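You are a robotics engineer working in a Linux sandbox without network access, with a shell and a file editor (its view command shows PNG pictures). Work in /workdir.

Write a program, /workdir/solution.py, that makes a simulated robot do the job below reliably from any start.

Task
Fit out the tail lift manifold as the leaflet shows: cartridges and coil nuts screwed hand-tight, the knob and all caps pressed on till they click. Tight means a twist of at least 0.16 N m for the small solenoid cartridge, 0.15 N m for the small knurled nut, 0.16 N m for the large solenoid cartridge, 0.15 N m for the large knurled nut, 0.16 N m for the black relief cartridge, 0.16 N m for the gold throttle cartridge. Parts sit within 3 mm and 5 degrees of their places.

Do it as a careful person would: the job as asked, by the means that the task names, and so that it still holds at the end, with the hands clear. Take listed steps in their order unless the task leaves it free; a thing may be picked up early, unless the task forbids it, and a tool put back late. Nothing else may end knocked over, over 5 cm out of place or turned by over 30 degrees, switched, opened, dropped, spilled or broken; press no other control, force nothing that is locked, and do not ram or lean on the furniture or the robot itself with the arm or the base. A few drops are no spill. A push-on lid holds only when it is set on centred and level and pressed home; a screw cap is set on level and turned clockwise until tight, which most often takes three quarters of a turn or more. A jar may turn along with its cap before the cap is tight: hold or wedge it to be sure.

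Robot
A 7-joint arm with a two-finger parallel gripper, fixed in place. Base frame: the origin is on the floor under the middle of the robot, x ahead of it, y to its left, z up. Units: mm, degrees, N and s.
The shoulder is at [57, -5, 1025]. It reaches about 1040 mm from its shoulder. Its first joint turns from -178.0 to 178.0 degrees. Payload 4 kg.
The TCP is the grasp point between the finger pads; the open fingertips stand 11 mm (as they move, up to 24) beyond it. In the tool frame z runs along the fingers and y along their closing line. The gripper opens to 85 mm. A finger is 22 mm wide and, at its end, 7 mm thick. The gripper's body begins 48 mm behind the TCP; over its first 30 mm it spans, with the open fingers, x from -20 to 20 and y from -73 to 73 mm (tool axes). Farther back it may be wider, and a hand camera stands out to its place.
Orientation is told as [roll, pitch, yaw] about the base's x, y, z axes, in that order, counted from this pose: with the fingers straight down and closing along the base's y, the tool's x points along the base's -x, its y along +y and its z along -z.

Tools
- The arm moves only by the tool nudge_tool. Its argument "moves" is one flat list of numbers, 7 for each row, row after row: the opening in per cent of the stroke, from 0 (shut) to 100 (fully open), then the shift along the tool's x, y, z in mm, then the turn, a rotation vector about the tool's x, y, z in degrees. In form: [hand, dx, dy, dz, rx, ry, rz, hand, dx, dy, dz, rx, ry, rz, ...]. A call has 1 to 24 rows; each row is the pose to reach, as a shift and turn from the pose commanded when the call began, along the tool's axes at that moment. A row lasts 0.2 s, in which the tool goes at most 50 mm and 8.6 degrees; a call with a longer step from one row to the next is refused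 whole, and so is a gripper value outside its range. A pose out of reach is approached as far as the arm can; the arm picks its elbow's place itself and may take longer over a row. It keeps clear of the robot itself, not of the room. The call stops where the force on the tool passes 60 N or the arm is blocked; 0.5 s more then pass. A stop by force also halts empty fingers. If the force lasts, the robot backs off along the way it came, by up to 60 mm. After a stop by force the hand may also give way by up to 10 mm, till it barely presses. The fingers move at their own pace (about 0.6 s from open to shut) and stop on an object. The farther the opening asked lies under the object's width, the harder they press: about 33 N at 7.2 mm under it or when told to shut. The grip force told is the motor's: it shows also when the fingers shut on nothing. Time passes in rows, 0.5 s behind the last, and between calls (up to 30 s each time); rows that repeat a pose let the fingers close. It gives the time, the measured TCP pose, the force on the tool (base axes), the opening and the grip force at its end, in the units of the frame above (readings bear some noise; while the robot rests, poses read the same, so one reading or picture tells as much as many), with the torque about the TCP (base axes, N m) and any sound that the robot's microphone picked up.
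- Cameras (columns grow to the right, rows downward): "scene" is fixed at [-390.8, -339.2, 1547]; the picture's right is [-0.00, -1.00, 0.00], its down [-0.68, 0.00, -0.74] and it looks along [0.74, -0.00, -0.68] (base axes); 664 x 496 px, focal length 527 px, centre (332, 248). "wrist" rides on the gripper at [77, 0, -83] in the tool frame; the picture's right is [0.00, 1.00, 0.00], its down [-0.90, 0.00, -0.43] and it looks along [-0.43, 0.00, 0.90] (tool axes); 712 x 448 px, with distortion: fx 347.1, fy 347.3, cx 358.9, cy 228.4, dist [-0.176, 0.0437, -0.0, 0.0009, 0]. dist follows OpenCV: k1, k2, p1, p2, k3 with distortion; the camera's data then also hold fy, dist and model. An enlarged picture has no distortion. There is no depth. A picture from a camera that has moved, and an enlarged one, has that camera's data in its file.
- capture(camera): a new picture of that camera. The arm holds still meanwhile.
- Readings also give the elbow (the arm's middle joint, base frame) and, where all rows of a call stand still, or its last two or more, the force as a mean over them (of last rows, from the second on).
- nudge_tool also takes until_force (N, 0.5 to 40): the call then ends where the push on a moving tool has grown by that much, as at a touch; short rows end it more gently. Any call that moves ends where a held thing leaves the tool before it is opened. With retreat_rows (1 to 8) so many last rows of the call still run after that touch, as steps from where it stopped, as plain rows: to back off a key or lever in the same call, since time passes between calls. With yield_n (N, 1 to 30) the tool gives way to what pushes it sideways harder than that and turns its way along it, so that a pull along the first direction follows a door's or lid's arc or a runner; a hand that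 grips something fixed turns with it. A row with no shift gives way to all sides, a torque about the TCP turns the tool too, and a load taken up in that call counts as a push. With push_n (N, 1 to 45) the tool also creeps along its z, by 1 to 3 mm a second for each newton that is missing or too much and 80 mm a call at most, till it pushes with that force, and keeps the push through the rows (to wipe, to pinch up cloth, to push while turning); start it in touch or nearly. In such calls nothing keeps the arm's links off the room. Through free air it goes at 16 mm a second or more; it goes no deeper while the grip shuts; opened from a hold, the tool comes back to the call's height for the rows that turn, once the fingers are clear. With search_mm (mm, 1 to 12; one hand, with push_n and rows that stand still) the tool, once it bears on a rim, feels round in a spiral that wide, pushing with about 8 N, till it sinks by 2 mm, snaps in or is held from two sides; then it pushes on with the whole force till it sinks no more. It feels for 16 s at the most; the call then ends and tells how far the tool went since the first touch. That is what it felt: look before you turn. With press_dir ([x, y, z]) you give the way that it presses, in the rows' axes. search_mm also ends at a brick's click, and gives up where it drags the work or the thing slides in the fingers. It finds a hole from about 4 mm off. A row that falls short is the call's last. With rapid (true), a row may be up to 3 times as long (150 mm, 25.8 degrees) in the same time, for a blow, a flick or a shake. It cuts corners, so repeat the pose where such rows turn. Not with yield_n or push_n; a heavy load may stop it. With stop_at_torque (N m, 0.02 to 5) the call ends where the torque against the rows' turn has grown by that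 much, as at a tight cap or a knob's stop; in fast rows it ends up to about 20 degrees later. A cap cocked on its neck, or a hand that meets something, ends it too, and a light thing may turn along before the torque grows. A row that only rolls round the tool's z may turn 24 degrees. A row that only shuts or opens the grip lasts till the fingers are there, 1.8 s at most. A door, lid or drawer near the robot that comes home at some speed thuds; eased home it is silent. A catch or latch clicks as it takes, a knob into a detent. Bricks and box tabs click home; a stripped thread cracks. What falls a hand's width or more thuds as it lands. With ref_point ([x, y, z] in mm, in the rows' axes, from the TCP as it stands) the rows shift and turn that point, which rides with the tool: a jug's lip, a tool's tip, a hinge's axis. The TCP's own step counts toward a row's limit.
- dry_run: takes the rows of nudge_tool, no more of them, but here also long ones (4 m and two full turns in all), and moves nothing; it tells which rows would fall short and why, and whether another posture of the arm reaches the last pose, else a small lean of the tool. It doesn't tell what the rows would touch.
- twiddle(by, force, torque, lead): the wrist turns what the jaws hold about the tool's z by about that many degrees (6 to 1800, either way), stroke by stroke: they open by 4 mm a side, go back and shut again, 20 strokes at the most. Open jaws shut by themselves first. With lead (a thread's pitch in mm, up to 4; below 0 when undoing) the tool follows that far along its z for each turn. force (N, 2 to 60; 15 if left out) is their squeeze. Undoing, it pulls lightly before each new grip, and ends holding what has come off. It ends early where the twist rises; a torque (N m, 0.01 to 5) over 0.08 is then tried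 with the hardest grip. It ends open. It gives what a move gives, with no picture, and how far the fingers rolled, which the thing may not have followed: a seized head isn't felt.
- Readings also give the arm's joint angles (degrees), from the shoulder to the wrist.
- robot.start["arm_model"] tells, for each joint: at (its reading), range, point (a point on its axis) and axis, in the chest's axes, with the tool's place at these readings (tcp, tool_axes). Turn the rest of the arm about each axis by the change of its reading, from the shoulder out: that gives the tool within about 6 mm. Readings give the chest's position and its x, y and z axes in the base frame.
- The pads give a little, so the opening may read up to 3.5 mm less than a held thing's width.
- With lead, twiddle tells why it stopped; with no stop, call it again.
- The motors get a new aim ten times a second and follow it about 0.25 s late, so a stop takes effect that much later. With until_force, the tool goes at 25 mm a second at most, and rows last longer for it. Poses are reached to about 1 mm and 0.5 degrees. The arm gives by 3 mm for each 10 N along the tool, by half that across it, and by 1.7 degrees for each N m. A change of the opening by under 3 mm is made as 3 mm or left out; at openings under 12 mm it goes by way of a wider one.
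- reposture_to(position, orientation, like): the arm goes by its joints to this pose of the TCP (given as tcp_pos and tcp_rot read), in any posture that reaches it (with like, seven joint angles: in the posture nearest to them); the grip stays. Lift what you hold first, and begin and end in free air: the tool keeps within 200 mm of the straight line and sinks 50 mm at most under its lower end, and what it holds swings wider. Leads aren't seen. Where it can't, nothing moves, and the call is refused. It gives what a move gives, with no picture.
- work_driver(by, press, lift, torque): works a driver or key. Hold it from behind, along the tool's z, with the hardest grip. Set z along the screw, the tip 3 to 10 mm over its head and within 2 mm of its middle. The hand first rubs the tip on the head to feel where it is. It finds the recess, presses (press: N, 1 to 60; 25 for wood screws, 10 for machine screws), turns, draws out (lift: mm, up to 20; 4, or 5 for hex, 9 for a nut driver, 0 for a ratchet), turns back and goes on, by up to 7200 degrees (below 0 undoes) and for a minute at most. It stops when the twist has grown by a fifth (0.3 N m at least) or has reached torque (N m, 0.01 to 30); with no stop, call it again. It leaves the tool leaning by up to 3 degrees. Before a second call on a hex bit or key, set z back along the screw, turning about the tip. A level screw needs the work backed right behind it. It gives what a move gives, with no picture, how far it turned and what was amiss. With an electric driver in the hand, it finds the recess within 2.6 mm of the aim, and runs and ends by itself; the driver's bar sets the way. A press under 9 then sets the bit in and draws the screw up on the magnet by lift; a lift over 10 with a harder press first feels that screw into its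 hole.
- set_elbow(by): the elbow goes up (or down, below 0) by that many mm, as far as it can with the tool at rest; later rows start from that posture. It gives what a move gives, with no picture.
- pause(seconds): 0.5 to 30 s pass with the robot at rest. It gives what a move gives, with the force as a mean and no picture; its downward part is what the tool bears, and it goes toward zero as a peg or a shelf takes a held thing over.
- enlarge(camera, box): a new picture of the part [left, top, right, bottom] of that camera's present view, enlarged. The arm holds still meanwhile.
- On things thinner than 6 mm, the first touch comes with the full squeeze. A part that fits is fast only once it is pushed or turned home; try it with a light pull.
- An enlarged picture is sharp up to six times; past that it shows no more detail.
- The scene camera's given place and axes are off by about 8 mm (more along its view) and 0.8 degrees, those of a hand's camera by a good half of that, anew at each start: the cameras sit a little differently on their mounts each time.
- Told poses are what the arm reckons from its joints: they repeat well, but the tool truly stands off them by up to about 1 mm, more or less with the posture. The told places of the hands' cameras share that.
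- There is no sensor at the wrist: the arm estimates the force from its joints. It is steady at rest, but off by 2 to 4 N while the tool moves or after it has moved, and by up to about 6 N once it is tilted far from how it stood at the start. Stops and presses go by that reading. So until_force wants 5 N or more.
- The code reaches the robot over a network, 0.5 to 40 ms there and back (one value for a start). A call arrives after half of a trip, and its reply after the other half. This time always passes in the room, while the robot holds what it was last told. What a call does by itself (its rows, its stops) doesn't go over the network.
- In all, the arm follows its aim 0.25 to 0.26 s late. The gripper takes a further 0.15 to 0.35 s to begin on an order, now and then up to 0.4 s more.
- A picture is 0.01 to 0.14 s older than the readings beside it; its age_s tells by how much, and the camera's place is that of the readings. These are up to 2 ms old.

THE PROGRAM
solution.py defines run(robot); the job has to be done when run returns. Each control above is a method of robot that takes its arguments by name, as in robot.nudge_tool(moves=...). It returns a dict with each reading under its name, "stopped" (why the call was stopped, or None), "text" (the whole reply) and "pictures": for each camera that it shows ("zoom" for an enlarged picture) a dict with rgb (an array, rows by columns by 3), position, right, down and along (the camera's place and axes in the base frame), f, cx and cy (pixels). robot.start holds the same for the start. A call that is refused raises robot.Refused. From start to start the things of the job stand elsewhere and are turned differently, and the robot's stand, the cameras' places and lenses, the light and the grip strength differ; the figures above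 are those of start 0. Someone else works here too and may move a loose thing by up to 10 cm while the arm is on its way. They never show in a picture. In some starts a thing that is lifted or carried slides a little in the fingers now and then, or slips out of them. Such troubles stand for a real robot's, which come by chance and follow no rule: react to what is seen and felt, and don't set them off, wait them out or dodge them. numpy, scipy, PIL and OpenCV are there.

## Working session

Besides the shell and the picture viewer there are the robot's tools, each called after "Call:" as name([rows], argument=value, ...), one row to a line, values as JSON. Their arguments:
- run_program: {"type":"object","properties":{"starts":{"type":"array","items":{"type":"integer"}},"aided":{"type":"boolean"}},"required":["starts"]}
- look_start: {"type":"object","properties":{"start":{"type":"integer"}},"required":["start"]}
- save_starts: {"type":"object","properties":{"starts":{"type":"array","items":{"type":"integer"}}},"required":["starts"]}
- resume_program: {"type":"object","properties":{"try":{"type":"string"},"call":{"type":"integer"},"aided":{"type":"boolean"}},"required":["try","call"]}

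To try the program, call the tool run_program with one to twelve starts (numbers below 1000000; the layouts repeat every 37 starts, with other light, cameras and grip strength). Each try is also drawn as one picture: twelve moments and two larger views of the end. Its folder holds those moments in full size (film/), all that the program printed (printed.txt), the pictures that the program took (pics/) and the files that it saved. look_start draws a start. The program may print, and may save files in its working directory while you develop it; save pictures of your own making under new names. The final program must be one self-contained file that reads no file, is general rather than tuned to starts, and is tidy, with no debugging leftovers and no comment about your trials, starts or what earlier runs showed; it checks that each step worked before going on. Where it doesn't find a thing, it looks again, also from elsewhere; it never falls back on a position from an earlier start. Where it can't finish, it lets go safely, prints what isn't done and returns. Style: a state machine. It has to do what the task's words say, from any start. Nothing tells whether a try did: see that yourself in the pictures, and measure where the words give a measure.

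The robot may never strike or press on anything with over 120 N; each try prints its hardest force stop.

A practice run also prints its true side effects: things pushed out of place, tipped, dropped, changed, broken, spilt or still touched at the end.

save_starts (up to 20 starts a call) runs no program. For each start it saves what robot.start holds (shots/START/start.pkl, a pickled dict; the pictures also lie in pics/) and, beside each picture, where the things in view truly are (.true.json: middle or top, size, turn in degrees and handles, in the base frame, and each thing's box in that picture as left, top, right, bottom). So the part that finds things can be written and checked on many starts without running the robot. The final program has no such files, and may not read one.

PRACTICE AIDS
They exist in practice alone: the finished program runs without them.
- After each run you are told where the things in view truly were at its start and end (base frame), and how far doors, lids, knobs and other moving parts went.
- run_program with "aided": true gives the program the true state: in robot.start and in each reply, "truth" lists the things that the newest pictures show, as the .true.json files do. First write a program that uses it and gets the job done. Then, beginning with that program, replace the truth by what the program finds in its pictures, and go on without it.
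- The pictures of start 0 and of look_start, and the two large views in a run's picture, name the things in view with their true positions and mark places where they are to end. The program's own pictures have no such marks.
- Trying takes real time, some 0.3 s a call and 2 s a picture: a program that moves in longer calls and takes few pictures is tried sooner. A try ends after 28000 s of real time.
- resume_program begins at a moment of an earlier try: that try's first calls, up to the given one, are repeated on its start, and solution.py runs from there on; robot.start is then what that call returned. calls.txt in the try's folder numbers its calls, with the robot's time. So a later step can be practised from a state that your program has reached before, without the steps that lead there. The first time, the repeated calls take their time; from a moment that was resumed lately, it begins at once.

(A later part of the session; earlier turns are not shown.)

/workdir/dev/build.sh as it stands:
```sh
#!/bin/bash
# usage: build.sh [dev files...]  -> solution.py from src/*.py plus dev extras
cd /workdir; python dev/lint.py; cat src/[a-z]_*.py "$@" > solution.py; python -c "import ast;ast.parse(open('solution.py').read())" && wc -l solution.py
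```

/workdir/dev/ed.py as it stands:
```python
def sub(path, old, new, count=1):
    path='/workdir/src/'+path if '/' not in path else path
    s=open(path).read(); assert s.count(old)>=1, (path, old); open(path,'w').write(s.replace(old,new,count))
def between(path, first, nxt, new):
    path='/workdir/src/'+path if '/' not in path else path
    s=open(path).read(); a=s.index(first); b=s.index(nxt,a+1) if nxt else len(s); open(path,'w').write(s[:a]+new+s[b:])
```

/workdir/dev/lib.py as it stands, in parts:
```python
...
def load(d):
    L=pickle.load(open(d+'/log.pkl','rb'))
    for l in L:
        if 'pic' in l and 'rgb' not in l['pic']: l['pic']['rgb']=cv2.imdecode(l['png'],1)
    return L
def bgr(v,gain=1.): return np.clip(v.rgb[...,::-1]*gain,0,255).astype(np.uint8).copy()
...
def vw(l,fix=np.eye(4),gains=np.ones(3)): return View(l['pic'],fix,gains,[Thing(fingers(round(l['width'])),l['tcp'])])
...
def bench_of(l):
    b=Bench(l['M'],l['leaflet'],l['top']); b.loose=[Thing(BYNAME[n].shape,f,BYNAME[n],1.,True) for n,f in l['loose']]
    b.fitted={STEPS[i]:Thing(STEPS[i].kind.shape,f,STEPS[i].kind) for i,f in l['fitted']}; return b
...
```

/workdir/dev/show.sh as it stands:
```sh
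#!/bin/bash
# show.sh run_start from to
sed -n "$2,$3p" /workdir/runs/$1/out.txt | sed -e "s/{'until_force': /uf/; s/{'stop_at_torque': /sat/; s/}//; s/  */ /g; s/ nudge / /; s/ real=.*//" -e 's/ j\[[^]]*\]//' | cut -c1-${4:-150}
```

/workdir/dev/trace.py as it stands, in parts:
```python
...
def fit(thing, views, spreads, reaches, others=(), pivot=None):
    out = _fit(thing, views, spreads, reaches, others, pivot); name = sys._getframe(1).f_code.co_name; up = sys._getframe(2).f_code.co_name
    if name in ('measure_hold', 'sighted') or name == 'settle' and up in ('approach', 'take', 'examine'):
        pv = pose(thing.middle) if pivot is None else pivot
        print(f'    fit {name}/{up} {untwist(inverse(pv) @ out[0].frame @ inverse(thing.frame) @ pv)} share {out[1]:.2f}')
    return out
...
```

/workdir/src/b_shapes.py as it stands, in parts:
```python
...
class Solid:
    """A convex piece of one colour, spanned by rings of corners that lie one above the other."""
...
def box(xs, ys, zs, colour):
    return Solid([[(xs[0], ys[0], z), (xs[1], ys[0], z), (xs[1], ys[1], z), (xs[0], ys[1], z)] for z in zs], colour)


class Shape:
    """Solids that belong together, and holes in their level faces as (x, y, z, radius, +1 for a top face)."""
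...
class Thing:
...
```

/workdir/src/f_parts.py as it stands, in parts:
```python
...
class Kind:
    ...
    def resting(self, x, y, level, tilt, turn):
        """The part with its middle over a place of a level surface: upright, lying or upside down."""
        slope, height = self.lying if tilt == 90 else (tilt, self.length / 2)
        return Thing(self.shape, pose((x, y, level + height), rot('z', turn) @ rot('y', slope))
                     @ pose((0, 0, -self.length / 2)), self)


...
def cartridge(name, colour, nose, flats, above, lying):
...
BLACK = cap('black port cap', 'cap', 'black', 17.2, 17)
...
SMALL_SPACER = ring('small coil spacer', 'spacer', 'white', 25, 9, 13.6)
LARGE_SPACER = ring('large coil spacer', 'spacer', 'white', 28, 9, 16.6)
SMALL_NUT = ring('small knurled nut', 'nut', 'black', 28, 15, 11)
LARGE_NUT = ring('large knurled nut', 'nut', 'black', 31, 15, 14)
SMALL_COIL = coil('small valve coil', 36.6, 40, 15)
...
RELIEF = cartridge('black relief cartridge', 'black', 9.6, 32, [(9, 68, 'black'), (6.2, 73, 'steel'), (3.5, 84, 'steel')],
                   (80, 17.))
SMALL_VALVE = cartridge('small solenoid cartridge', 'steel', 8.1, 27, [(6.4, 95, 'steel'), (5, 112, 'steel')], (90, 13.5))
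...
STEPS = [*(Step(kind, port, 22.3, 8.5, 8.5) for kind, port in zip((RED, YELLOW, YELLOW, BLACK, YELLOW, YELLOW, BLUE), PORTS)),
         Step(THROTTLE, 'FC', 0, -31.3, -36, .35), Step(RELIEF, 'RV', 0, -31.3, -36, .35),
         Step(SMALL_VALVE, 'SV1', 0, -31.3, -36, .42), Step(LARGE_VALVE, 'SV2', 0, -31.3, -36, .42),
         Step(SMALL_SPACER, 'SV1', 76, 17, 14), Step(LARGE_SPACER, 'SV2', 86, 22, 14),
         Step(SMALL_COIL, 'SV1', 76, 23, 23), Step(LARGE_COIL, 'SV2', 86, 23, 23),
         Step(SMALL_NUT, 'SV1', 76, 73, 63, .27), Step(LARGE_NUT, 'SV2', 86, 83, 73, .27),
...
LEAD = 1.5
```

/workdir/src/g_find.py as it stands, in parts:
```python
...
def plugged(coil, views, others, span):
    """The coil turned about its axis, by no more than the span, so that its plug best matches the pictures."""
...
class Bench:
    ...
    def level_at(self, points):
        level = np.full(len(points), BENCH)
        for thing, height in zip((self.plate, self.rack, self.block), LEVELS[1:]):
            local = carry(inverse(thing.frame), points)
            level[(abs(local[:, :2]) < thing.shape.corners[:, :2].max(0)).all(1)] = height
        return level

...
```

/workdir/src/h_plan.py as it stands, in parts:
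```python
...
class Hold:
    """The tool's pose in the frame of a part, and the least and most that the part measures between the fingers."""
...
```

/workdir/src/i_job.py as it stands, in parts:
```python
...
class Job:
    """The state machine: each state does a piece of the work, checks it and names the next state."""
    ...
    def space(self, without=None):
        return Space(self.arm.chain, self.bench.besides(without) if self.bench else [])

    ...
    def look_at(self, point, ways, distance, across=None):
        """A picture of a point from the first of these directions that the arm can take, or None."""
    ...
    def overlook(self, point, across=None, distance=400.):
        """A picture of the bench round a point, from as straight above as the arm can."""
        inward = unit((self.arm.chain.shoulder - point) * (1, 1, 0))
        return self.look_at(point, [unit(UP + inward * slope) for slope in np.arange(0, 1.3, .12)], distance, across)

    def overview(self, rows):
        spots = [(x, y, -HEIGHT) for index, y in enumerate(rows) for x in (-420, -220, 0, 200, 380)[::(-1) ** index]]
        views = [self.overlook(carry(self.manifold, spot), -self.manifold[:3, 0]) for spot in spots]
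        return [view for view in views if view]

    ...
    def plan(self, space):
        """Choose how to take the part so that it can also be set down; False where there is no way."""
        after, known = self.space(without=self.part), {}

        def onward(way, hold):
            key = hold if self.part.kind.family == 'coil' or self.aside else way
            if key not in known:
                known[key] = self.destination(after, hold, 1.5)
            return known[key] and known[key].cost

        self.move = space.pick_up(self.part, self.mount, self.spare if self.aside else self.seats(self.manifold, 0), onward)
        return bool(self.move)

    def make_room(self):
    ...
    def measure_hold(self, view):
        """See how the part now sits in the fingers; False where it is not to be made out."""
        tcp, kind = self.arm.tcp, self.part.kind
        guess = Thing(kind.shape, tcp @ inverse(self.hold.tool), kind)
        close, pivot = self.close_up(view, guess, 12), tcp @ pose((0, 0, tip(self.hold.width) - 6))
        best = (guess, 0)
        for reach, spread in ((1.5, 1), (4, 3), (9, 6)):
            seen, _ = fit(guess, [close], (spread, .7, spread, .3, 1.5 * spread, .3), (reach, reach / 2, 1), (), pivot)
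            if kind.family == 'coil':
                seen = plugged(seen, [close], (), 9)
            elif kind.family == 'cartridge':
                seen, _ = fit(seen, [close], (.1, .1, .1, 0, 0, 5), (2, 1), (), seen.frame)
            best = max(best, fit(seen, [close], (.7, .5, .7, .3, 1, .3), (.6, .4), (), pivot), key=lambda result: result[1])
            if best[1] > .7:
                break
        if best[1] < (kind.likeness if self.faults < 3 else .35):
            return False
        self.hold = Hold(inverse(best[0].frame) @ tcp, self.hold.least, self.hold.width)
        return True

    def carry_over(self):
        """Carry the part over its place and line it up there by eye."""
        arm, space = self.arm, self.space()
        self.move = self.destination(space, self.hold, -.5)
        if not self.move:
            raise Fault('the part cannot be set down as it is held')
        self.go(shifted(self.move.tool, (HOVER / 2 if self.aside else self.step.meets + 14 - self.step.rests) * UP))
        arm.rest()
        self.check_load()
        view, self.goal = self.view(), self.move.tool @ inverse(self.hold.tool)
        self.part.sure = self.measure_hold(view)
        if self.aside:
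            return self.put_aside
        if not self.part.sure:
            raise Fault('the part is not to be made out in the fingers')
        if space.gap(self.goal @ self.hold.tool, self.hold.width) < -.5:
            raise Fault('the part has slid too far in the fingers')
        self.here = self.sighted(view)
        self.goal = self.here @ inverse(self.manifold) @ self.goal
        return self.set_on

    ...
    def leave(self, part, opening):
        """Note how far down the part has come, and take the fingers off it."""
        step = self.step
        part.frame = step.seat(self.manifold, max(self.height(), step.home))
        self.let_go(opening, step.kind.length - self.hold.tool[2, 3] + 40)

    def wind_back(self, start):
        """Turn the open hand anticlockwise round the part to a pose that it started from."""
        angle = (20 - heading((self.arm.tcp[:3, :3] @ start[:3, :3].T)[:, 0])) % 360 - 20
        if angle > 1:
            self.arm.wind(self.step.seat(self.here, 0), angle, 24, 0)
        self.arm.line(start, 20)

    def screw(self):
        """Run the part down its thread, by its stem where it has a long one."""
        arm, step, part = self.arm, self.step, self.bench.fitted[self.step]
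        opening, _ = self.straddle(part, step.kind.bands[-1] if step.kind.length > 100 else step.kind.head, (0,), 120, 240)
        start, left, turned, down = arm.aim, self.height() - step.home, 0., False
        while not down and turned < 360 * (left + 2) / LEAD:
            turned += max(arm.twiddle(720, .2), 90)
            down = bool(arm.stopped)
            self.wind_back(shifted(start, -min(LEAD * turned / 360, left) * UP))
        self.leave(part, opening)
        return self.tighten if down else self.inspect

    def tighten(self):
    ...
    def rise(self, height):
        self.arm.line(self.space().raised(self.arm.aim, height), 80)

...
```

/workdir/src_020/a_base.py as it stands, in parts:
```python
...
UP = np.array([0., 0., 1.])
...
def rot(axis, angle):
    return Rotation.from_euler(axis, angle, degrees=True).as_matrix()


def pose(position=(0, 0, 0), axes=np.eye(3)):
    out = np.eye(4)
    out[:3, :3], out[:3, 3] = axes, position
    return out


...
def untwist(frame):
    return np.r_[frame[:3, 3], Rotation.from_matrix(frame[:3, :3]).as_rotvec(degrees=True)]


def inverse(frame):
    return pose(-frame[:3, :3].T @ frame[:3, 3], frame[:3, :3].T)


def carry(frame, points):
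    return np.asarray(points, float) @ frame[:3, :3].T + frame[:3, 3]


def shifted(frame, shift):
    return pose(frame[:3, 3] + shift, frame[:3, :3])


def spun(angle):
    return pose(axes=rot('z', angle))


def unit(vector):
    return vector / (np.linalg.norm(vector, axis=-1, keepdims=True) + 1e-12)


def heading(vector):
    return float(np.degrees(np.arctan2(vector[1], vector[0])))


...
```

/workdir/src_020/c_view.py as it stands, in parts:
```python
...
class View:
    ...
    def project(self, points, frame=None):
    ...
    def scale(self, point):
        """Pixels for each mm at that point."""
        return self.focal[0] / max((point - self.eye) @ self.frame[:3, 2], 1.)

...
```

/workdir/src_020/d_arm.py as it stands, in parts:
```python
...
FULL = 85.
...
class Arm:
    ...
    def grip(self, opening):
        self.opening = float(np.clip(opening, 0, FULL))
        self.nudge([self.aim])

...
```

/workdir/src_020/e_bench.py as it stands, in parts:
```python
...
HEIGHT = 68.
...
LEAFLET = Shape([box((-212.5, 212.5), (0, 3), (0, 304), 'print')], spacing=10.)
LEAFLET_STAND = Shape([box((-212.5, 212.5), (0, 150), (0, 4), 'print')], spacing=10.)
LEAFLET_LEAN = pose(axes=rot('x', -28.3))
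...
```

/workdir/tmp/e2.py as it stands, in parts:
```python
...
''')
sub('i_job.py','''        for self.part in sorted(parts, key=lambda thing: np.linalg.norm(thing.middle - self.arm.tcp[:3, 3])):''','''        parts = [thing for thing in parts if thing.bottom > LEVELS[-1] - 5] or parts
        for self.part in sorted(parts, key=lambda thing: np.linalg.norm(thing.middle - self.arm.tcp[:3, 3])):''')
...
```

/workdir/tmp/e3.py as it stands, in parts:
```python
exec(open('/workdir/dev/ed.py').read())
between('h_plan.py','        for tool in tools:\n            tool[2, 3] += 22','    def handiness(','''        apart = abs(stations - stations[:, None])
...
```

View /workdir/tmp/a.png

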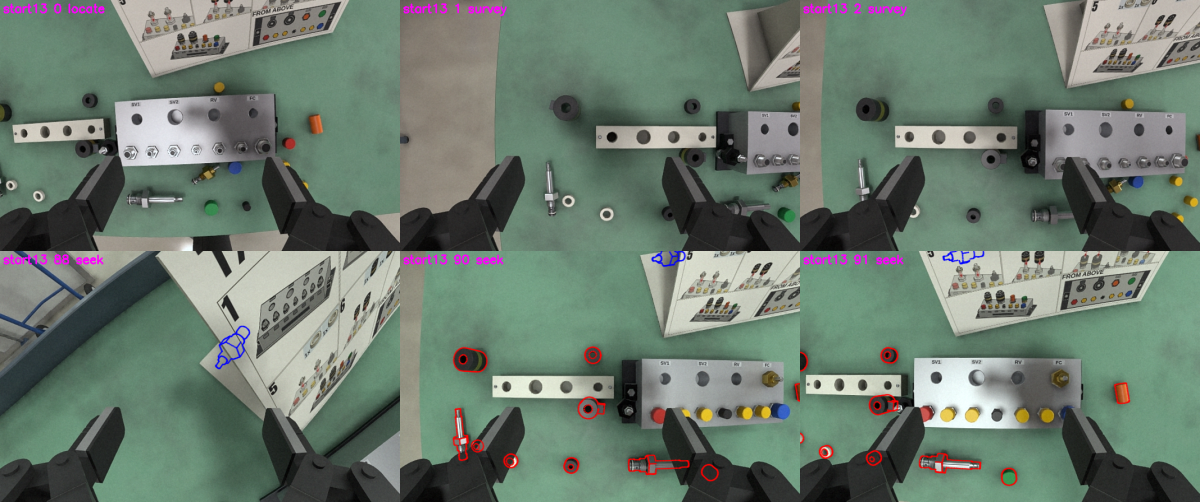

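```bash
cd /workdir && dev/show.sh 021_start5 690 760 150 | grep -v -E '^ lane|pause|^ fit sighted|^ pic' | sed 's/T-\?[0-9.]* //'; dev/show.sh 021_start1 330 349 130 | grep -v -E 'pause|^ pic'; dev/show.sh 021_start13 370 390 130 | grep -v -E 'pause|^ pic'
```

```text
 fit settle/take [ 0.71 -0.09 -0.07 -0. 0. 0.01] share 0.83
 c468 1028s n3 uf7 p[-186.83 -71.54 -30.2 ] w31.9 F[ 1.6 -0.7 -1.6] 
 c469 1030s n1 p[-186.62 -71.47 -30.1 ] w16.0 F[ 1.8 -1.2 -1.1] 
 c470 1031s n2 uf20 p[-188.95 -75.22 -22.8 ] w16.0 F[ 1.5 -1.3 -3.7] 
 c471 1032s n2 p[-192.82 -82.51 -8.3 ] w16.0 F[ 2.9 -0.8 -3.8] 
CARRY_OVER large solenoid cartridge at SV2 t=1032
 c472 1038s n22 p[-28.42 5.35 90.9 ] w16.0 F[ 1.4 0.2 -4. ] 
 fit measure_hold/carry_over [ 0.1 0.06 -0.34 -0. -0.35 0. ] share 0.22
 fit measure_hold/carry_over [-0. -0. 0. -0. 0. -0.51] share 0.26
 fit measure_hold/carry_over [ 0.2 0.04 -0.18 -0.01 0.14 -0.01] share 0.21
 fit measure_hold/carry_over [ 0.26 -0.17 -2.51 0.06 -2.55 0.12] share 0.43
 fit measure_hold/carry_over [-0.01 0.01 -0. 0. -0. -2.09] share 0.37
 fit measure_hold/carry_over [ 0.04 -0.14 -0.3 0.02 0.17 0.11] share 0.42
 fit measure_hold/carry_over [ 1.39 -0.03 -4.77 0.05 -1.76 0.08] share 0.40
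 fit measure_hold/carry_over [ 0.01 -0.02 -0. -0. -0. -2.71] share 0.44
 fit measure_hold/carry_over [-0.13 -0.18 -0.05 0.11 0.15 0.1 ] share 0.46
SET_ON large solenoid cartridge at SV2 t=1039
 c476 1041s n3 p[-29.13 9.74 78. ] w16.0 F[ 2.9 -1. -2.5] 
 c477 1043s n19 uf7 p[-28.78 9.1 75.1 ] w16.0 F[ 1.6 -0.6 -0.8] STOP 5: touch 
 c478 1054s n3 {'push_n': 10, 'search_mm': 3 p[-31.82 11.15 41.2 ] w16.0 F[ 3.4 -0.9 -0.3] STOP 3: it sank and bears again, or is held from two
 c479 1055s n1 p[-31.96 11.01 41.1 ] w26.4 F[ 3.8 -0.9 0. ] 
 c480 1057s n7 p[-33.94 10.3 136.2 ] w26.0 F[ 1.3 -0.9 -0.9] 
SCREW large solenoid cartridge at SV2 t=1057
 c481 1062s n21 p[-35.23 25.14 126.3 ] w45.2 F[ 2.8 -0.2 -0.8] 
 c484 1064s n1 p[-34.95 25.28 126.4 ] w25.3 F[ 2.8 -0.1 -0.7] 
 c485 1066s n4 p[-35.02 25.21 102. ] w25.3 F[ 2.2 -0.7 0.1] 
 c486 1068s n11 uf8 p[-34.81 25.28 73.4 ] w25.3 F[ 2.6 0.1 -0.2] 
 c487 1071s twidd n0 {'by': 720, 'force': 20, 'torque': 0.2, 'lead': 1.5 p[-35.31 25.35 74. ] w0.0 F[ 1.1 -0.1 -0.5] the jaws are shut, and hold
 c488 1071s n1 p[-34.6 24.93 73.3 ] w0.0 F[ 2.6 -0.3 0.3] 
 c489 1073s n1 p[-34.6 25.07 73.2 ] w24.9 F[ 2.5 -0.3 0.2] 
 c490 1074s n6 p[-35.23 24.72 129.7 ] w24.9 F[ 2. 0.4 -2. ] 
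TIGHTEN large solenoid cartridge at SV2 t=1074
 c491 1077s n9 p[-26.48 30.67 126. ] w70.9 F[ 1.3 0.8 -0.4] 
 c494 1079s n1 p[-26.48 30.67 126.3 ] w50.7 F[ 1.2 0.8 -0.3] 
 c495 1082s n10 p[-26.61 29.54 46.1 ] w50.7 F[2.5 0.9 0.7] 
 c496 1083s n6 uf8 p[-26.83 29.47 31.9 ] w50.7 F[1.8 1.2 0.2] 
 c497 1085s n1 p[-26.9 29.82 31.9 ] w0.0 F[1.9 1.5 0.4] 
 c498 1086s n1 p[-26.9 29.82 32. ] w50.7 F[2. 1.5 0.4] 
 c499 1088s n7 p[-27.04 29.82 130.5 ] w50.7 F[ 2.4 0.6 -1. ] 
INSPEClarge solenoid cartridge at SV2 t=1088
 c500 1090s n1 p[-27.04 29.68 130.6 ] w85.1 F[ 2.4 0.5 -1.1] 
 gauge None proof False
 c503 1095s n22 p[-18.64 -53.53 64.7 ] w85.1 F[ 1.5 -0.2 0. ] 
 gauge None proof False
large solenoid cartridge at SV2: the large solenoid cartridge is not on its place
RECOVER large solenoid cartridge at SV2 t=1096
 c507 1098s n4 p[-18.64 -53.25 95.3 ] w85.1 F[ 1.9 0.4 -0.9] 
CHOOSE large solenoid cartridge at SV2 t=1098
SEEK large solenoid cartridge at SV2 t=1098
 c508 1099s n1 p[-18.43 -53.18 95.2 ] w85.1 F[ 1.9 0.4 -1. ] 
 c509 1102s n13 p[ 27.25 -7.36 153.2 ] w85.1 F[ 1.9 -0.5 -1.4] 
 fit settle/approach [-1. -0.04 -1.22 0. 0.12 0.05] share 0.92
 fit settle/approach [ 0.74 -0.01 -0.55 -0. 0. -0.01] share 0.88
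TAKE gold throttle cartridge at FC t=346
 c221 350s n1 p[-425.77 -168.05 28.2 ] w47.2 F[1.4 0.5 0.4] T0.15 
 c222 352s n4 p[-426.33 -169.32 -2.6 ] w47.2 F[ 0.7 -0.4 1.8] T0.08 
 c223 354s n7 uf8 p[-425.98 -169.39 -35.2 ] w47.2 F[0.2 0.2 1.4] T0.01 
 fit settle/take [-1.5 0.12 -1.24 0. 1.46 -0.02] share 0.85
 fit settle/take [ 0.61 -0.01 -0.51 0. 0. -0.02] share 0.83
 c225 355s n3 uf7 p[-427.32 -169.75 -38.2 ] w47.2 F[ 0.2 -0.1 1.6] T-0.07 
 c226 356s n1 p[-427.32 -169.75 -38.1 ] w31.2 F[ 0.3 -0.1 1.6] T-0.04 
 c227 357s n2 uf20 p[-427.18 -169.89 -30.1 ] w31.2 F[ 0.7 0.1 -0.8] T-0.05 
 c228 358s n2 p[-427.25 -169.68 -12.7 ] w31.2 F[ 1.3 -0.2 -3. ] T0.07 
CARRY_OVER gold throttle cartridge at FC t=358
 lane (67, 174) 0.6s
 c229 361s n24 p[-373.8 -106.9 -8.6] w0.0 F[ 1.5 0.3 -1.7] T0.07 STOP 6: the held thing left the tool 
gold throttle cartridge at FC: the gold throttle cartridge has slipped out of the fingers
RECOVER gold throttle cartridge at FC t=361
 fit settle/approach [-0.08 0.12 0.06 0. 0.13 -0.05] share 0.76
 fit settle/approach [ 0.01 0. 0.03 0. 0. -0. ] share 0.75
TAKE gold throttle cartridge at FC t=380
 c244 387s n1 p[ -4.42 -113.6 31.1 ] w21.2 F[-1.8 0.7 0. ] T0.3 
 c245 388s n4 p[ -6.19 -113.11 -0. ] w21.2 F[-1.2 0.2 1.8] T0.32 
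 c246 390s n7 uf8 p[ -6.75 -112.97 -33.5 ] w21.2 F[0.5 0. 0.2] T0.17 
 fit settle/take [-0.94 -0.1 0.08 0. -0.27 -0.09] share 0.72
 fit settle/take [-0.1 -0.01 0.02 0. 0. 0.02] share 0.73
 c248 391s n3 uf7 p[ -7.11 -114.17 -35.8 ] w21.2 F[ 0.1 -0.4 0.9] T0.19 
 c249 392s n1 p[ -7.04 -114.38 -35.7 ] w14.0 F[-0.7 0.6 -0.3] T0.33 
 c250 393s n2 uf20 p[ -7.32 -114.24 -27.7 ] w14.0 F[-0.7 1.2 -1.2] T0.15 
 c251 394s n2 p[ -6.61 -113.11 -10.3 ] w14.0 F[-1.3 0.9 0.4] T0.26 
CARRY_OVER gold throttle cartridge at FC t=394
 lane (27, 84) 0.2s
 c252 398s n24 p[ 182.11 -114.61 13. ] w0.0 F[ 0.1 0.6 -1. ] T0.26 STOP 16: the held thing left the tool 
gold throttle cartridge at FC: the gold throttle cartridge has slipped out of the fingers
RECOVER gold throttle cartridge at FC t=398
```

```bash
cd /workdir && export OMP_NUM_THREADS=1 OPENBLAS_NUM_THREADS=1 && sed -n 670,760p runs/021_start5/out.txt | grep -E 'plan|^    pic' | tr '\n' ' '; grep -h -A1 -E '^(CHOOSE|MAKE_ROOM) (large|small) solenoid|^(CHOOSE|MAKE_ROOM) (gold|black relief)' runs/021_start*/out.txt | grep plan | sed 's/.*plan //; s/cartridge at \[[^]]*\]//; s/ cost/ c/' | awk '{print}' | sort | cut -c1-120
```

```text
    pic 107     pic 108   plan large solenoid cartridge at [-198.13  -54.57  -49.86] tilt 89 tooltilt 41 phi 60 tip [ 0.46  0.27 64.42] w 16 open 32 cost 82.9 aside False     pic 109     pic 110     pic 111     pic 112     pic 113     pic 114     pic 115     pic 116     pic 117     pic 118     pic 119     pic 120 black relief  tilt 79 tooltilt 19 phi 60 tip [ 6.06  0.   45.  ] w 37 open 53 c 50.1 aside False
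black relief  tilt 79 tooltilt 34 phi 45 tip [ 4.95  0.   43.55] w 37 open 53 c 30.1 aside False
black relief  tilt 80 tooltilt 24 phi 60 tip [ 2.93  0.78 42.5 ] w 37 open 53 c 50.7 aside False
black relief  tilt 80 tooltilt 27 phi 53 tip [ 2.78  0.   42.12] w 37 open 53 c 38.2 aside False
black relief  tilt 80 tooltilt 28 phi 53 tip [ 5.55  0.   44.24] w 37 open 53 c 36.5 aside False
black relief  tilt 80 tooltilt 35 phi 45 tip [ 4.95  0.   43.55] w 37 open 53 c 29.1 aside False
black relief  tilt 80 tooltilt 42 phi 38 tip [ 4.26  0.   40.82] w 37 open 53 c 28.9 aside False
black relief  tilt 80 tooltilt 43 phi 38 tip [ 3.69 -2.13 40.82] w 37 open 53 c 28.3 aside False
black relief  tilt 80 tooltilt 43 phi 38 tip [ 3.69 -2.13 40.82] w 37 open 53 c 30.8 aside False
black relief  tilt 81 tooltilt 18 phi 90 tip [ 3.38 -0.91 44.25] w 37 open 53 c 26.8 aside True
black relief  tilt 81 tooltilt 21 phi 60 tip [ 6.06  0.   45.  ] w 37 open 53 c 49.1 aside False
black relief  tilt 81 tooltilt 31 phi 90 tip [ 6.06 -3.5  66.5 ] w 18 open 34 c 44.1 aside True
black relief  tilt 81 tooltilt 36 phi 45 tip [ 4.95 -0.   43.55] w 37 open 53 c 34.7 aside False
black relief  tilt 82 tooltilt 22 phi 60 tip [ 8.56 -0.   61.08] w 18 open 34 c 54.0 aside False
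black relief  tilt 92 tooltilt 17 phi 75 tip [ 6.76 -0.   64.69] w 18 open 24 c 33.9 aside True
gold throttle  tilt 77 tooltilt 20 phi 90 tip [ 3.38  0.91 39.25] w 31 open 47 c 47.3 aside True
gold throttle  tilt 78 tooltilt 29 phi 53 tip [ 2.68 -0.72 44.24] w 31 open 47 c 42.9 aside False
gold throttle  tilt 78 tooltilt 33 phi 45 tip [ 4.95  0.   43.55] w 31 open 47 c 28.2 aside False
gold throttle  tilt 78 tooltilt 33 phi 45 tip [ 4.95  0.   43.55] w 31 open 47 c 28.3 aside False
gold throttle  tilt 79 tooltilt 11 phi 90 tip [ 7.   -0.   51.37] w 31 open 42 c 29.4 aside True
gold throttle  tilt 79 tooltilt 19 phi 60 tip [ 3.03 -0.   42.5 ] w 31 open 37 c 53.6 aside False
gold throttle  tilt 79 tooltilt 26 phi 105 tip [ 6.76  0.   46.06] w 31 open 47 c 21.3 aside True
gold throttle  tilt 79 tooltilt 26 phi 53 tip [ 5.55  0.   44.24] w 31 open 47 c 39.3 aside False
gold throttle  tilt 79 tooltilt 27 phi 53 tip [ 5.55 -0.   44.24] w 31 open 47 c 30.7 aside False
gold throttle  tilt 79 tooltilt 34 phi 45 tip [ 4.95  0.   43.55] w 31 open 47 c 28.3 aside False
gold throttle  tilt 79 tooltilt 34 phi 45 tip [ 4.95  0.   43.55] w 31 open 47 c 28.4 aside False
gold throttle  tilt 79 tooltilt 34 phi 45 tip [ 4.95  0.   43.55] w 31 open 47 c 28.8 aside False
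gold throttle  tilt 79 tooltilt 34 phi 45 tip [ 4.95  0.   43.55] w 31 open 47 c 29.1 aside False
gold throttle  tilt 79 tooltilt 34 phi 45 tip [ 4.95  0.   43.55] w 31 open 47 c 29.2 aside False
gold throttle  tilt 79 tooltilt 41 phi 38 tip [ 2.13  0.   41.47] w 31 open 47 c 40.5 aside False
gold throttle  tilt 80 tooltilt 20 phi 60 tip [ 0.53 -0.   11.67] w 15 open 31 c 43.8 aside True
gold throttle  tilt 80 tooltilt 28 phi 53 tip [ 5.55  0.   44.24] w 31 open 47 c 30.2 aside False
large solenoid  tilt 88 tooltilt 36 phi 53 tip [ 5.55  0.   44.24] w 42 open 58 c 42.1 aside False
large solenoid  tilt 89 tooltilt 1 phi 90 tip [ 7.  0. 15.] w 25 open 41 c 27.1 aside True
large solenoid  tilt 89 tooltilt 41 phi 60 tip [ 0.46  0.27 64.42] w 16 open 32 c 82.9 aside False
large solenoid  tilt 89 tooltilt 51 phi 38 tip [ 2.13 -0.   41.47] w 42 open 58 c 44.5 aside False
large solenoid  tilt 89 tooltilt 52 phi 38 tip [ 4.26  0.   40.82] w 42 open 58 c 32.9 aside False
large solenoid  tilt 89 tooltilt 52 phi 38 tip [ 4.26 -0.   40.82] w 42 open 58 c 32.5 aside False
large solenoid  tilt 90 tooltilt 0 phi 90 tip [ 7.   -0.   44.25] w 42 open 58 c 6.3 aside True
large solenoid  tilt 90 tooltilt 0 phi 90 tip [ 7.  -0.   9.5] w 25 open 31 c 29.1 aside True
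large solenoid  tilt 90 tooltilt 0 phi 90 tip [ 7.  0. 15.] w 25 open 36 c 22.2 aside True
large solenoid  tilt 90 tooltilt 30 phi 60 tip [ 6.06 -0.   67.  ] w 16 open 32 c 49.8 aside False
large solenoid  tilt 90 tooltilt 33 phi 60 tip [ 5.34 -1.43 64.83] w 16 open 22 c 70.7 aside False
large solenoid  tilt 90 tooltilt 45 phi 45 tip [ 2.47 -0.   41.78] w 42 open 58 c 39.1 aside False
large solenoid  tilt 90 tooltilt 45 phi 45 tip [ 4.95 -0.   43.55] w 42 open 58 c 33.0 aside False
large solenoid  tilt 90 tooltilt 45 phi 45 tip [ 4.95 -0.   43.55] w 42 open 58 c 36.0 aside False
large solenoid  tilt 90 tooltilt 45 phi 45 tip [ 4.95 -0.   43.55] w 42 open 58 c 48.3 aside False
large solenoid  tilt 90 tooltilt 53 phi 38 tip [ 4.26 -0.   40.82] w 42 open 58 c 32.7 aside False
large solenoid  tilt 91 tooltilt 31 phi 60 tip [ 3.03  0.   68.75] w 16 open 32 c 53.3 aside False
small solenoid  tilt 88 tooltilt 2 phi 90 tip [ 7.    0.   42.12] w 31 open 47 c 10.7 aside True
small solenoid  tilt 88 tooltilt 43 phi 45 tip [ 2.47  0.   41.78] w 31 open 47 c 34.8 aside False
small solenoid  tilt 89 tooltilt 1 phi 90 tip [ 7.   -0.   44.25] w 31 open 47 c 7.1 aside True
small solenoid  tilt 89 tooltilt 29 phi 60 tip [ 3.03 -0.   44.62] w 31 open 37 c 55.1 aside False
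small solenoid  tilt 89 tooltilt 29 phi 60 tip [ 3.03 -0.   44.62] w 31 open 47 c 39.3 aside False
small solenoid  tilt 90 tooltilt 0 phi 90 tip [ 3.5  -0.   44.25] w 31 open 47 c 12.6 aside True
small solenoid  tilt 90 tooltilt 0 phi 90 tip [ 7.    0.   80.33] w 13 open 29 c 18.4 aside True
small solenoid  tilt 90 tooltilt 0 phi 90 tip [ 7.   -0.   42.12] w 31 open 47 c 5.8 aside True
small solenoid  tilt 90 tooltilt 30 phi 60 tip [ 3.03  0.   65.42] w 13 open 29 c 42.8 aside False
small solenoid  tilt 90 tooltilt 30 phi 60 tip [ 3.03 -0.   44.62] w 31 open 47 c 42.7 aside False
small solenoid  tilt 90 tooltilt 37 phi 53 tip [ 2.78 -0.   44.24] w 31 open 47 c 37.2 aside False
small solenoid  tilt 90 tooltilt 37 phi 53 tip [ 2.78 -0.   44.24] w 31 open 47 c 41.8 aside False
small solenoid  tilt 90 tooltilt 37 phi 53 tip [ 2.78 -0.   65.04] w 13 open 29 c 41.0 aside False
small solenoid  tilt 90 tooltilt 38 phi 53 tip [ 2.78  0.   44.24] w 31 open 47 c 35.7 aside False
small solenoid  tilt 90 tooltilt 38 phi 53 tip [ 2.78  0.   44.24] w 31 open 47 c 36.3 aside False
small solenoid  tilt 90 tooltilt 38 phi 53 tip [ 2.78  0.   44.24] w 31 open 47 c 36.9 aside False
small solenoid  tilt 91 tooltilt 34 phi 60 tip [ 0.51 -0.14 67.67] w 13 open 29 c 61.2 aside False
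```

```bash
cd /workdir && export OMP_NUM_THREADS=1 OPENBLAS_NUM_THREADS=1 && T=1 W=500 C=2 python dev/pics.py tmp/a.png 021_start5:112,113,114,115 | cut -c1-200; python - <<'EOF'
exec(open('/workdir/dev/lib.py').read())
import re
# in-hand fits of cartridges: final share and true error
for d in sorted(glob.glob('/workdir/runs/021_start*')):
    s=open(d+'/out.txt').read(); out=[]
    for m in re.finditer(r'CARRY_OVER (\w+ \w+) cartridge.*?\n(?=[A-Za-z])',s,re.S):
        sh=re.findall(r'measure_hold.*share ([\d.]+)',m.group(0))
        if sh: out.append(m.group(1)[:3]+':'+max(sh[2::3]))
    print(d[-7:],' '.join(out),'| feels',len(re.findall('search_mm',s)),'asides',s.count('PUT_ASIDE'),'shoves',s.count('\nSHOVE'),'press',s.count('\nPRESS'))
EOF
```

```text
112 large solenoid cartridge belief [ 480.73 -303.54  759.18] [([430.0, -479.0, 882.0], 32.0, 23)]
113 large solenoid cartridge belief [ 480.73 -303.54  759.18] [([430.0, -479.0, 882.0], 32.0, 23)]
114 large solenoid cartridge belief [ 480.73 -303.54  759.18] [([557.0, -527.0, 758.0], 68.0, 90)]
115 large solenoid cartridge belief [ 480.73 -303.54  759.18] [([557.0, -527.0, 758.0], 68.0, 90)]
_start1 gol:0.96 bla:0.88 sma:0.72 sma:0.76 lar:0.96 | feels 1 asides 1 shoves 0 press 1
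start11 gol:0.74 gol:0.90 bla:0.79 sma:0.93 sma:0.75 lar:0.93 | feels 0 asides 2 shoves 1 press 1
start12 gol:0.99 bla:0.89 sma:0.89 lar:0.87 | feels 0 asides 0 shoves 0 press 1
start13 gol:0.97 sma:0.91 sma:0.89 lar:0.96 | feels 0 asides 1 shoves 3 press 1
start14 gol:0.73 bla:0.78 bla:0.88 sma:0.86 sma:0.88 lar:0.98 | feels 0 asides 2 shoves 0 press 1
start15 gol:0.83 bla:0.79 bla:0.76 sma:0.74 lar:0.72 lar:0.72 | feels 1 asides 3 shoves 0 press 1
start16 gol:0.92 bla:0.84 sma:0.78 lar:0.91 | feels 0 asides 0 shoves 0 press 1
start17 gol:0.73 gol:0.95 bla:0.81 bla:0.73 sma:0.82 sma:0.97 lar:0.81 lar:0.85 | feels 0 asides 5 shoves 0 press 0
_start4 gol:0.95 bla:0.87 sma:0.82 lar:0.78 lar:0.70 | feels 1 asides 1 shoves 2 press 1
_start5 gol:0.68 gol:1.00 bla:0.89 sma:0.89 lar:0.46 lar:0.87 lar:0.87 | feels 1 asides 2 shoves 6 press 1
_start7 gol:0.85 bla:0.75 sma:0.81 lar:0.91 | feels 0 asides 1 shoves 0 press 1
_start9 gol:0.74 bla:0.74 sma:0.78 lar:0.95 | feels 0 asides 1 shoves 1 press 1
```

View /workdir/tmp/a.png

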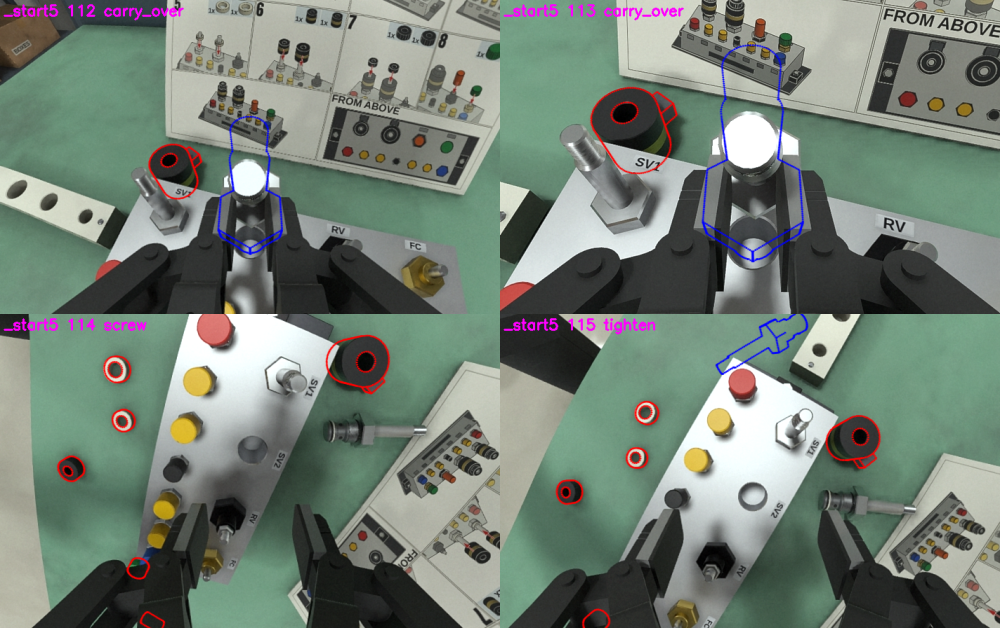

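```bash
cd /workdir && export OMP_NUM_THREADS=1 OPENBLAS_NUM_THREADS=1 && python - <<'EOF'
exec(open('/workdir/dev/lib.py').read())
L=load('/workdir/runs/021_start13'); ref=L[20]; b=bench_of(ref); ims=[]
print([(i,l['tag']) for i,l in enumerate(L) if l['tag']=='seek'][-22:-10])
for i in (1,2,12,13,90,113+5,119,123):
    v=vw(L[i],ref['fix'],ref['gains']); c=v.project(carry(b.manifold,(-165,-10,-35))); k=2.6/v.scale(carry(b.manifold,(-165,-10,-35)))
    A=np.array([[k,0,170-k*c[0]],[0,k,170-k*c[1]]]); im=cv2.warpAffine(bgr(v,1.25),A,(340,340),flags=cv2.INTER_CUBIC)
    cv2.putText(im,str(i),(5,20),0,.7,(255,0,255),2); ims.append(im)
cv2.imwrite('tmp/a.png',np.vstack([np.hstack(ims[:4]),np.hstack(ims[4:])]))
EOF
```

```text
[(123, 'seek'), (124, 'seek'), (125, 'seek'), (126, 'seek'), (127, 'seek'), (128, 'seek'), (129, 'seek'), (130, 'seek'), (131, 'seek'), (132, 'seek'), (133, 'seek'), (134, 'seek')]
```

View /workdir/tmp/a.png

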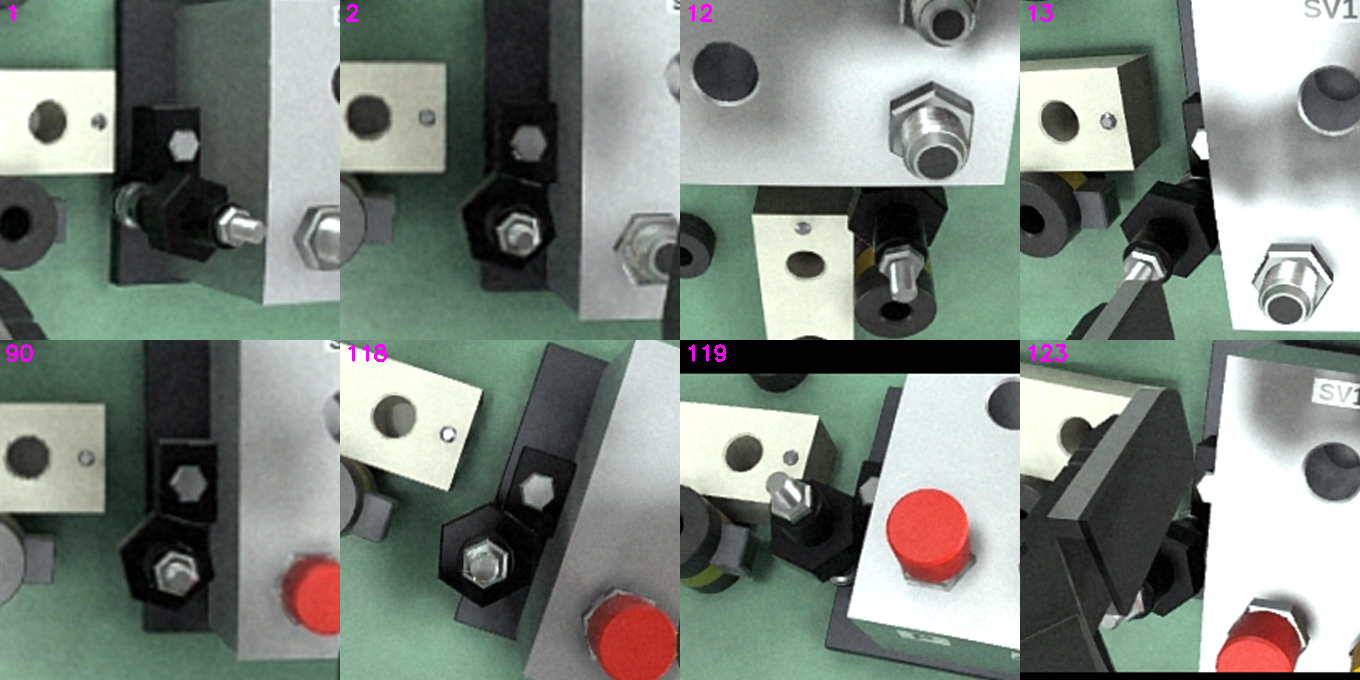

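```bash
cd /workdir && export OMP_NUM_THREADS=1 OPENBLAS_NUM_THREADS=1 && cat > tmp/e4.py <<'EOF'
exec(open('/workdir/dev/ed.py').read())
sub('e_bench.py','''LEAFLET_STAND = Shape([box((-212.5, 212.5), (0, 150), (0, 4), 'print')], spacing=10.)''',
'''LEAFLET_STAND = Shape([Solid([[(-212.5, y, z), (212.5, y, z), (212.5, 150, z), (-212.5, 150, z)] for y, z in ((3, 0), (146, 266))],
                             'print')], spacing=14.)''')
between('i_job.py','        best = (guess, 0)\n','    def carry_over(','''        best = (guess, 0)
        for reach, swing in ((1.5, 0), (4, 0), (9, 0), *product((5,), (10, -10, 20, -20, 30, -30, 42, -42))):
            seen, spread = Thing(kind.shape, pivot @ pose(axes=rot('y', swing)) @ inverse(pivot) @ guess.frame, kind), reach / 1.5
            seen, _ = fit(seen, [close], (spread, .7, spread, .3, 1.5 * spread, .3), (reach, reach / 2, 1), (), pivot)
            if kind.family == 'coil':
                seen = plugged(seen, [close], (), 9)
            elif kind.family == 'cartridge':
                seen, _ = fit(seen, [close], (.1, .1, .1, 0, 0, 5), (2, 1), (), seen.frame)
            best = max(best, fit(seen, [close], (.7, .5, .7, .3, 1, .3), (.6, .4), (), pivot), key=lambda result: result[1])
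            if best[1] > .75 - abs(swing) / 200:
                break
        if best[1] < .66 - .06 * min(self.faults, 5):
            return False
        self.hold = Hold(inverse(best[0].frame) @ tcp, self.hold.least, self.hold.width)
        return True

''')
sub('i_job.py','''        self.part.sure = self.measure_hold(view)
''','''        self.part.sure = self.measure_hold(view)
        slide = untwist(inverse(self.move.tool) @ self.goal @ self.hold.tool)
        if np.linalg.norm(slide[3:]) > 7 and self.looks < 3:
            self.looks += 1
            return self.carry_over
''')
sub('i_job.py','''            down = bool(arm.stopped)
            self.wind_back(shifted(start, -min(LEAD * turned / 360, left) * UP))
        self.leave(part, opening)
        return self.tighten if down else self.inspect
''','''            down, empty = bool(arm.stopped), arm.width < 3
            self.wind_back(shifted(start, -min(LEAD * turned / 360, left) * UP))
        self.leave(part, opening)
        return self.tighten if down and not empty else self.inspect
''')
sub('i_job.py','''        return bool(self.move)
''','''        return bool(self.move) and (self.aside or self.move.cost < 60 + 12 * self.faults)
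''')
EOF
python tmp/e4.py; cat > dev/x6.py <<'EOF'

_seek = Job.seek
def _test(self):
    rng = np.random.default_rng(int(abs(self.manifold[0, 3]) * 7))
    plans = [(BLACK, (-100, -3), 0), (SMALL_SPACER, (0, 25), 0), (LARGE_NUT, (-70, 28), 0), (SMALL_VALVE, (70, -2), 90), (SMALL_NUT, (72, 40), 0), (LARGE_SPACER, (-30, -5), 0)]
    if rng.random() < .5: plans = [(BLACK, (158, 40), 0), (SMALL_SPACER, (-310, 10), 0), (LARGE_NUT, (70, 22), 0), (RELIEF, (-70, -2), 90), (SMALL_COIL, (0, 15), 0), (LARGE_SPACER, (130, -3), 0)]
    gone = []
    for kind, (x, y), tilt in plans:
        self.todo = [s for s in STEPS if s.kind is kind][:1]; self.part = next(t for t in self.bench.loose if t.kind is kind); self.aside = True
        p = carry(self.manifold, (x, y, 0)); level = self.bench.level_at(p[None])[0]
        fr = [kind.resting(*p[:2], level, tilt, t).frame for t in (range(0, 360, 15) if tilt == 0 else heading(self.manifold[:3, 0]) + np.array([0, 180]))]
        self.spare = fr if tilt == 0 else [f @ spun(s) for f in fr for s in range(0, 360, 30)]
        if not self.plan(self.space()): print('no plan', kind.name); continue
        state = self.approach
        try:
            while state != self.choose: state = state()
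        except Fault as f:
            print('fault', f); self.lost = None
            if self.held: break
            self.rise(60)
    self.statename = 'data'; self.arm.grip(FULL)
    for x, y in ((-180, 0), (-90, -90), (90, -90), (180, 0), (90, 90), (-90, 90)): self.overlook(carry(self.manifold, (x, y, -HEIGHT)), distance=260)
    self.overview((30,))
    for x in (-300, -110, 0, 110):
        for lean in (-.5, .3): self.look_at(carry(self.manifold, (x, 0, 0)), [self.manifold[:3, :3] @ unit(np.array((np.sign(x) * .3, lean * k, 1))) for k in (1, .5, 0)], 200)
    self.todo = []
    return None
_survey = Job.survey
def _s(self):
    _survey(self); return self._test
Job._test = _test; Job.survey = _s
EOF
dev/build.sh dev/trace.py dev/x6.py
```

```text
unused []
unknown attrs set()
2353 solution.py
```

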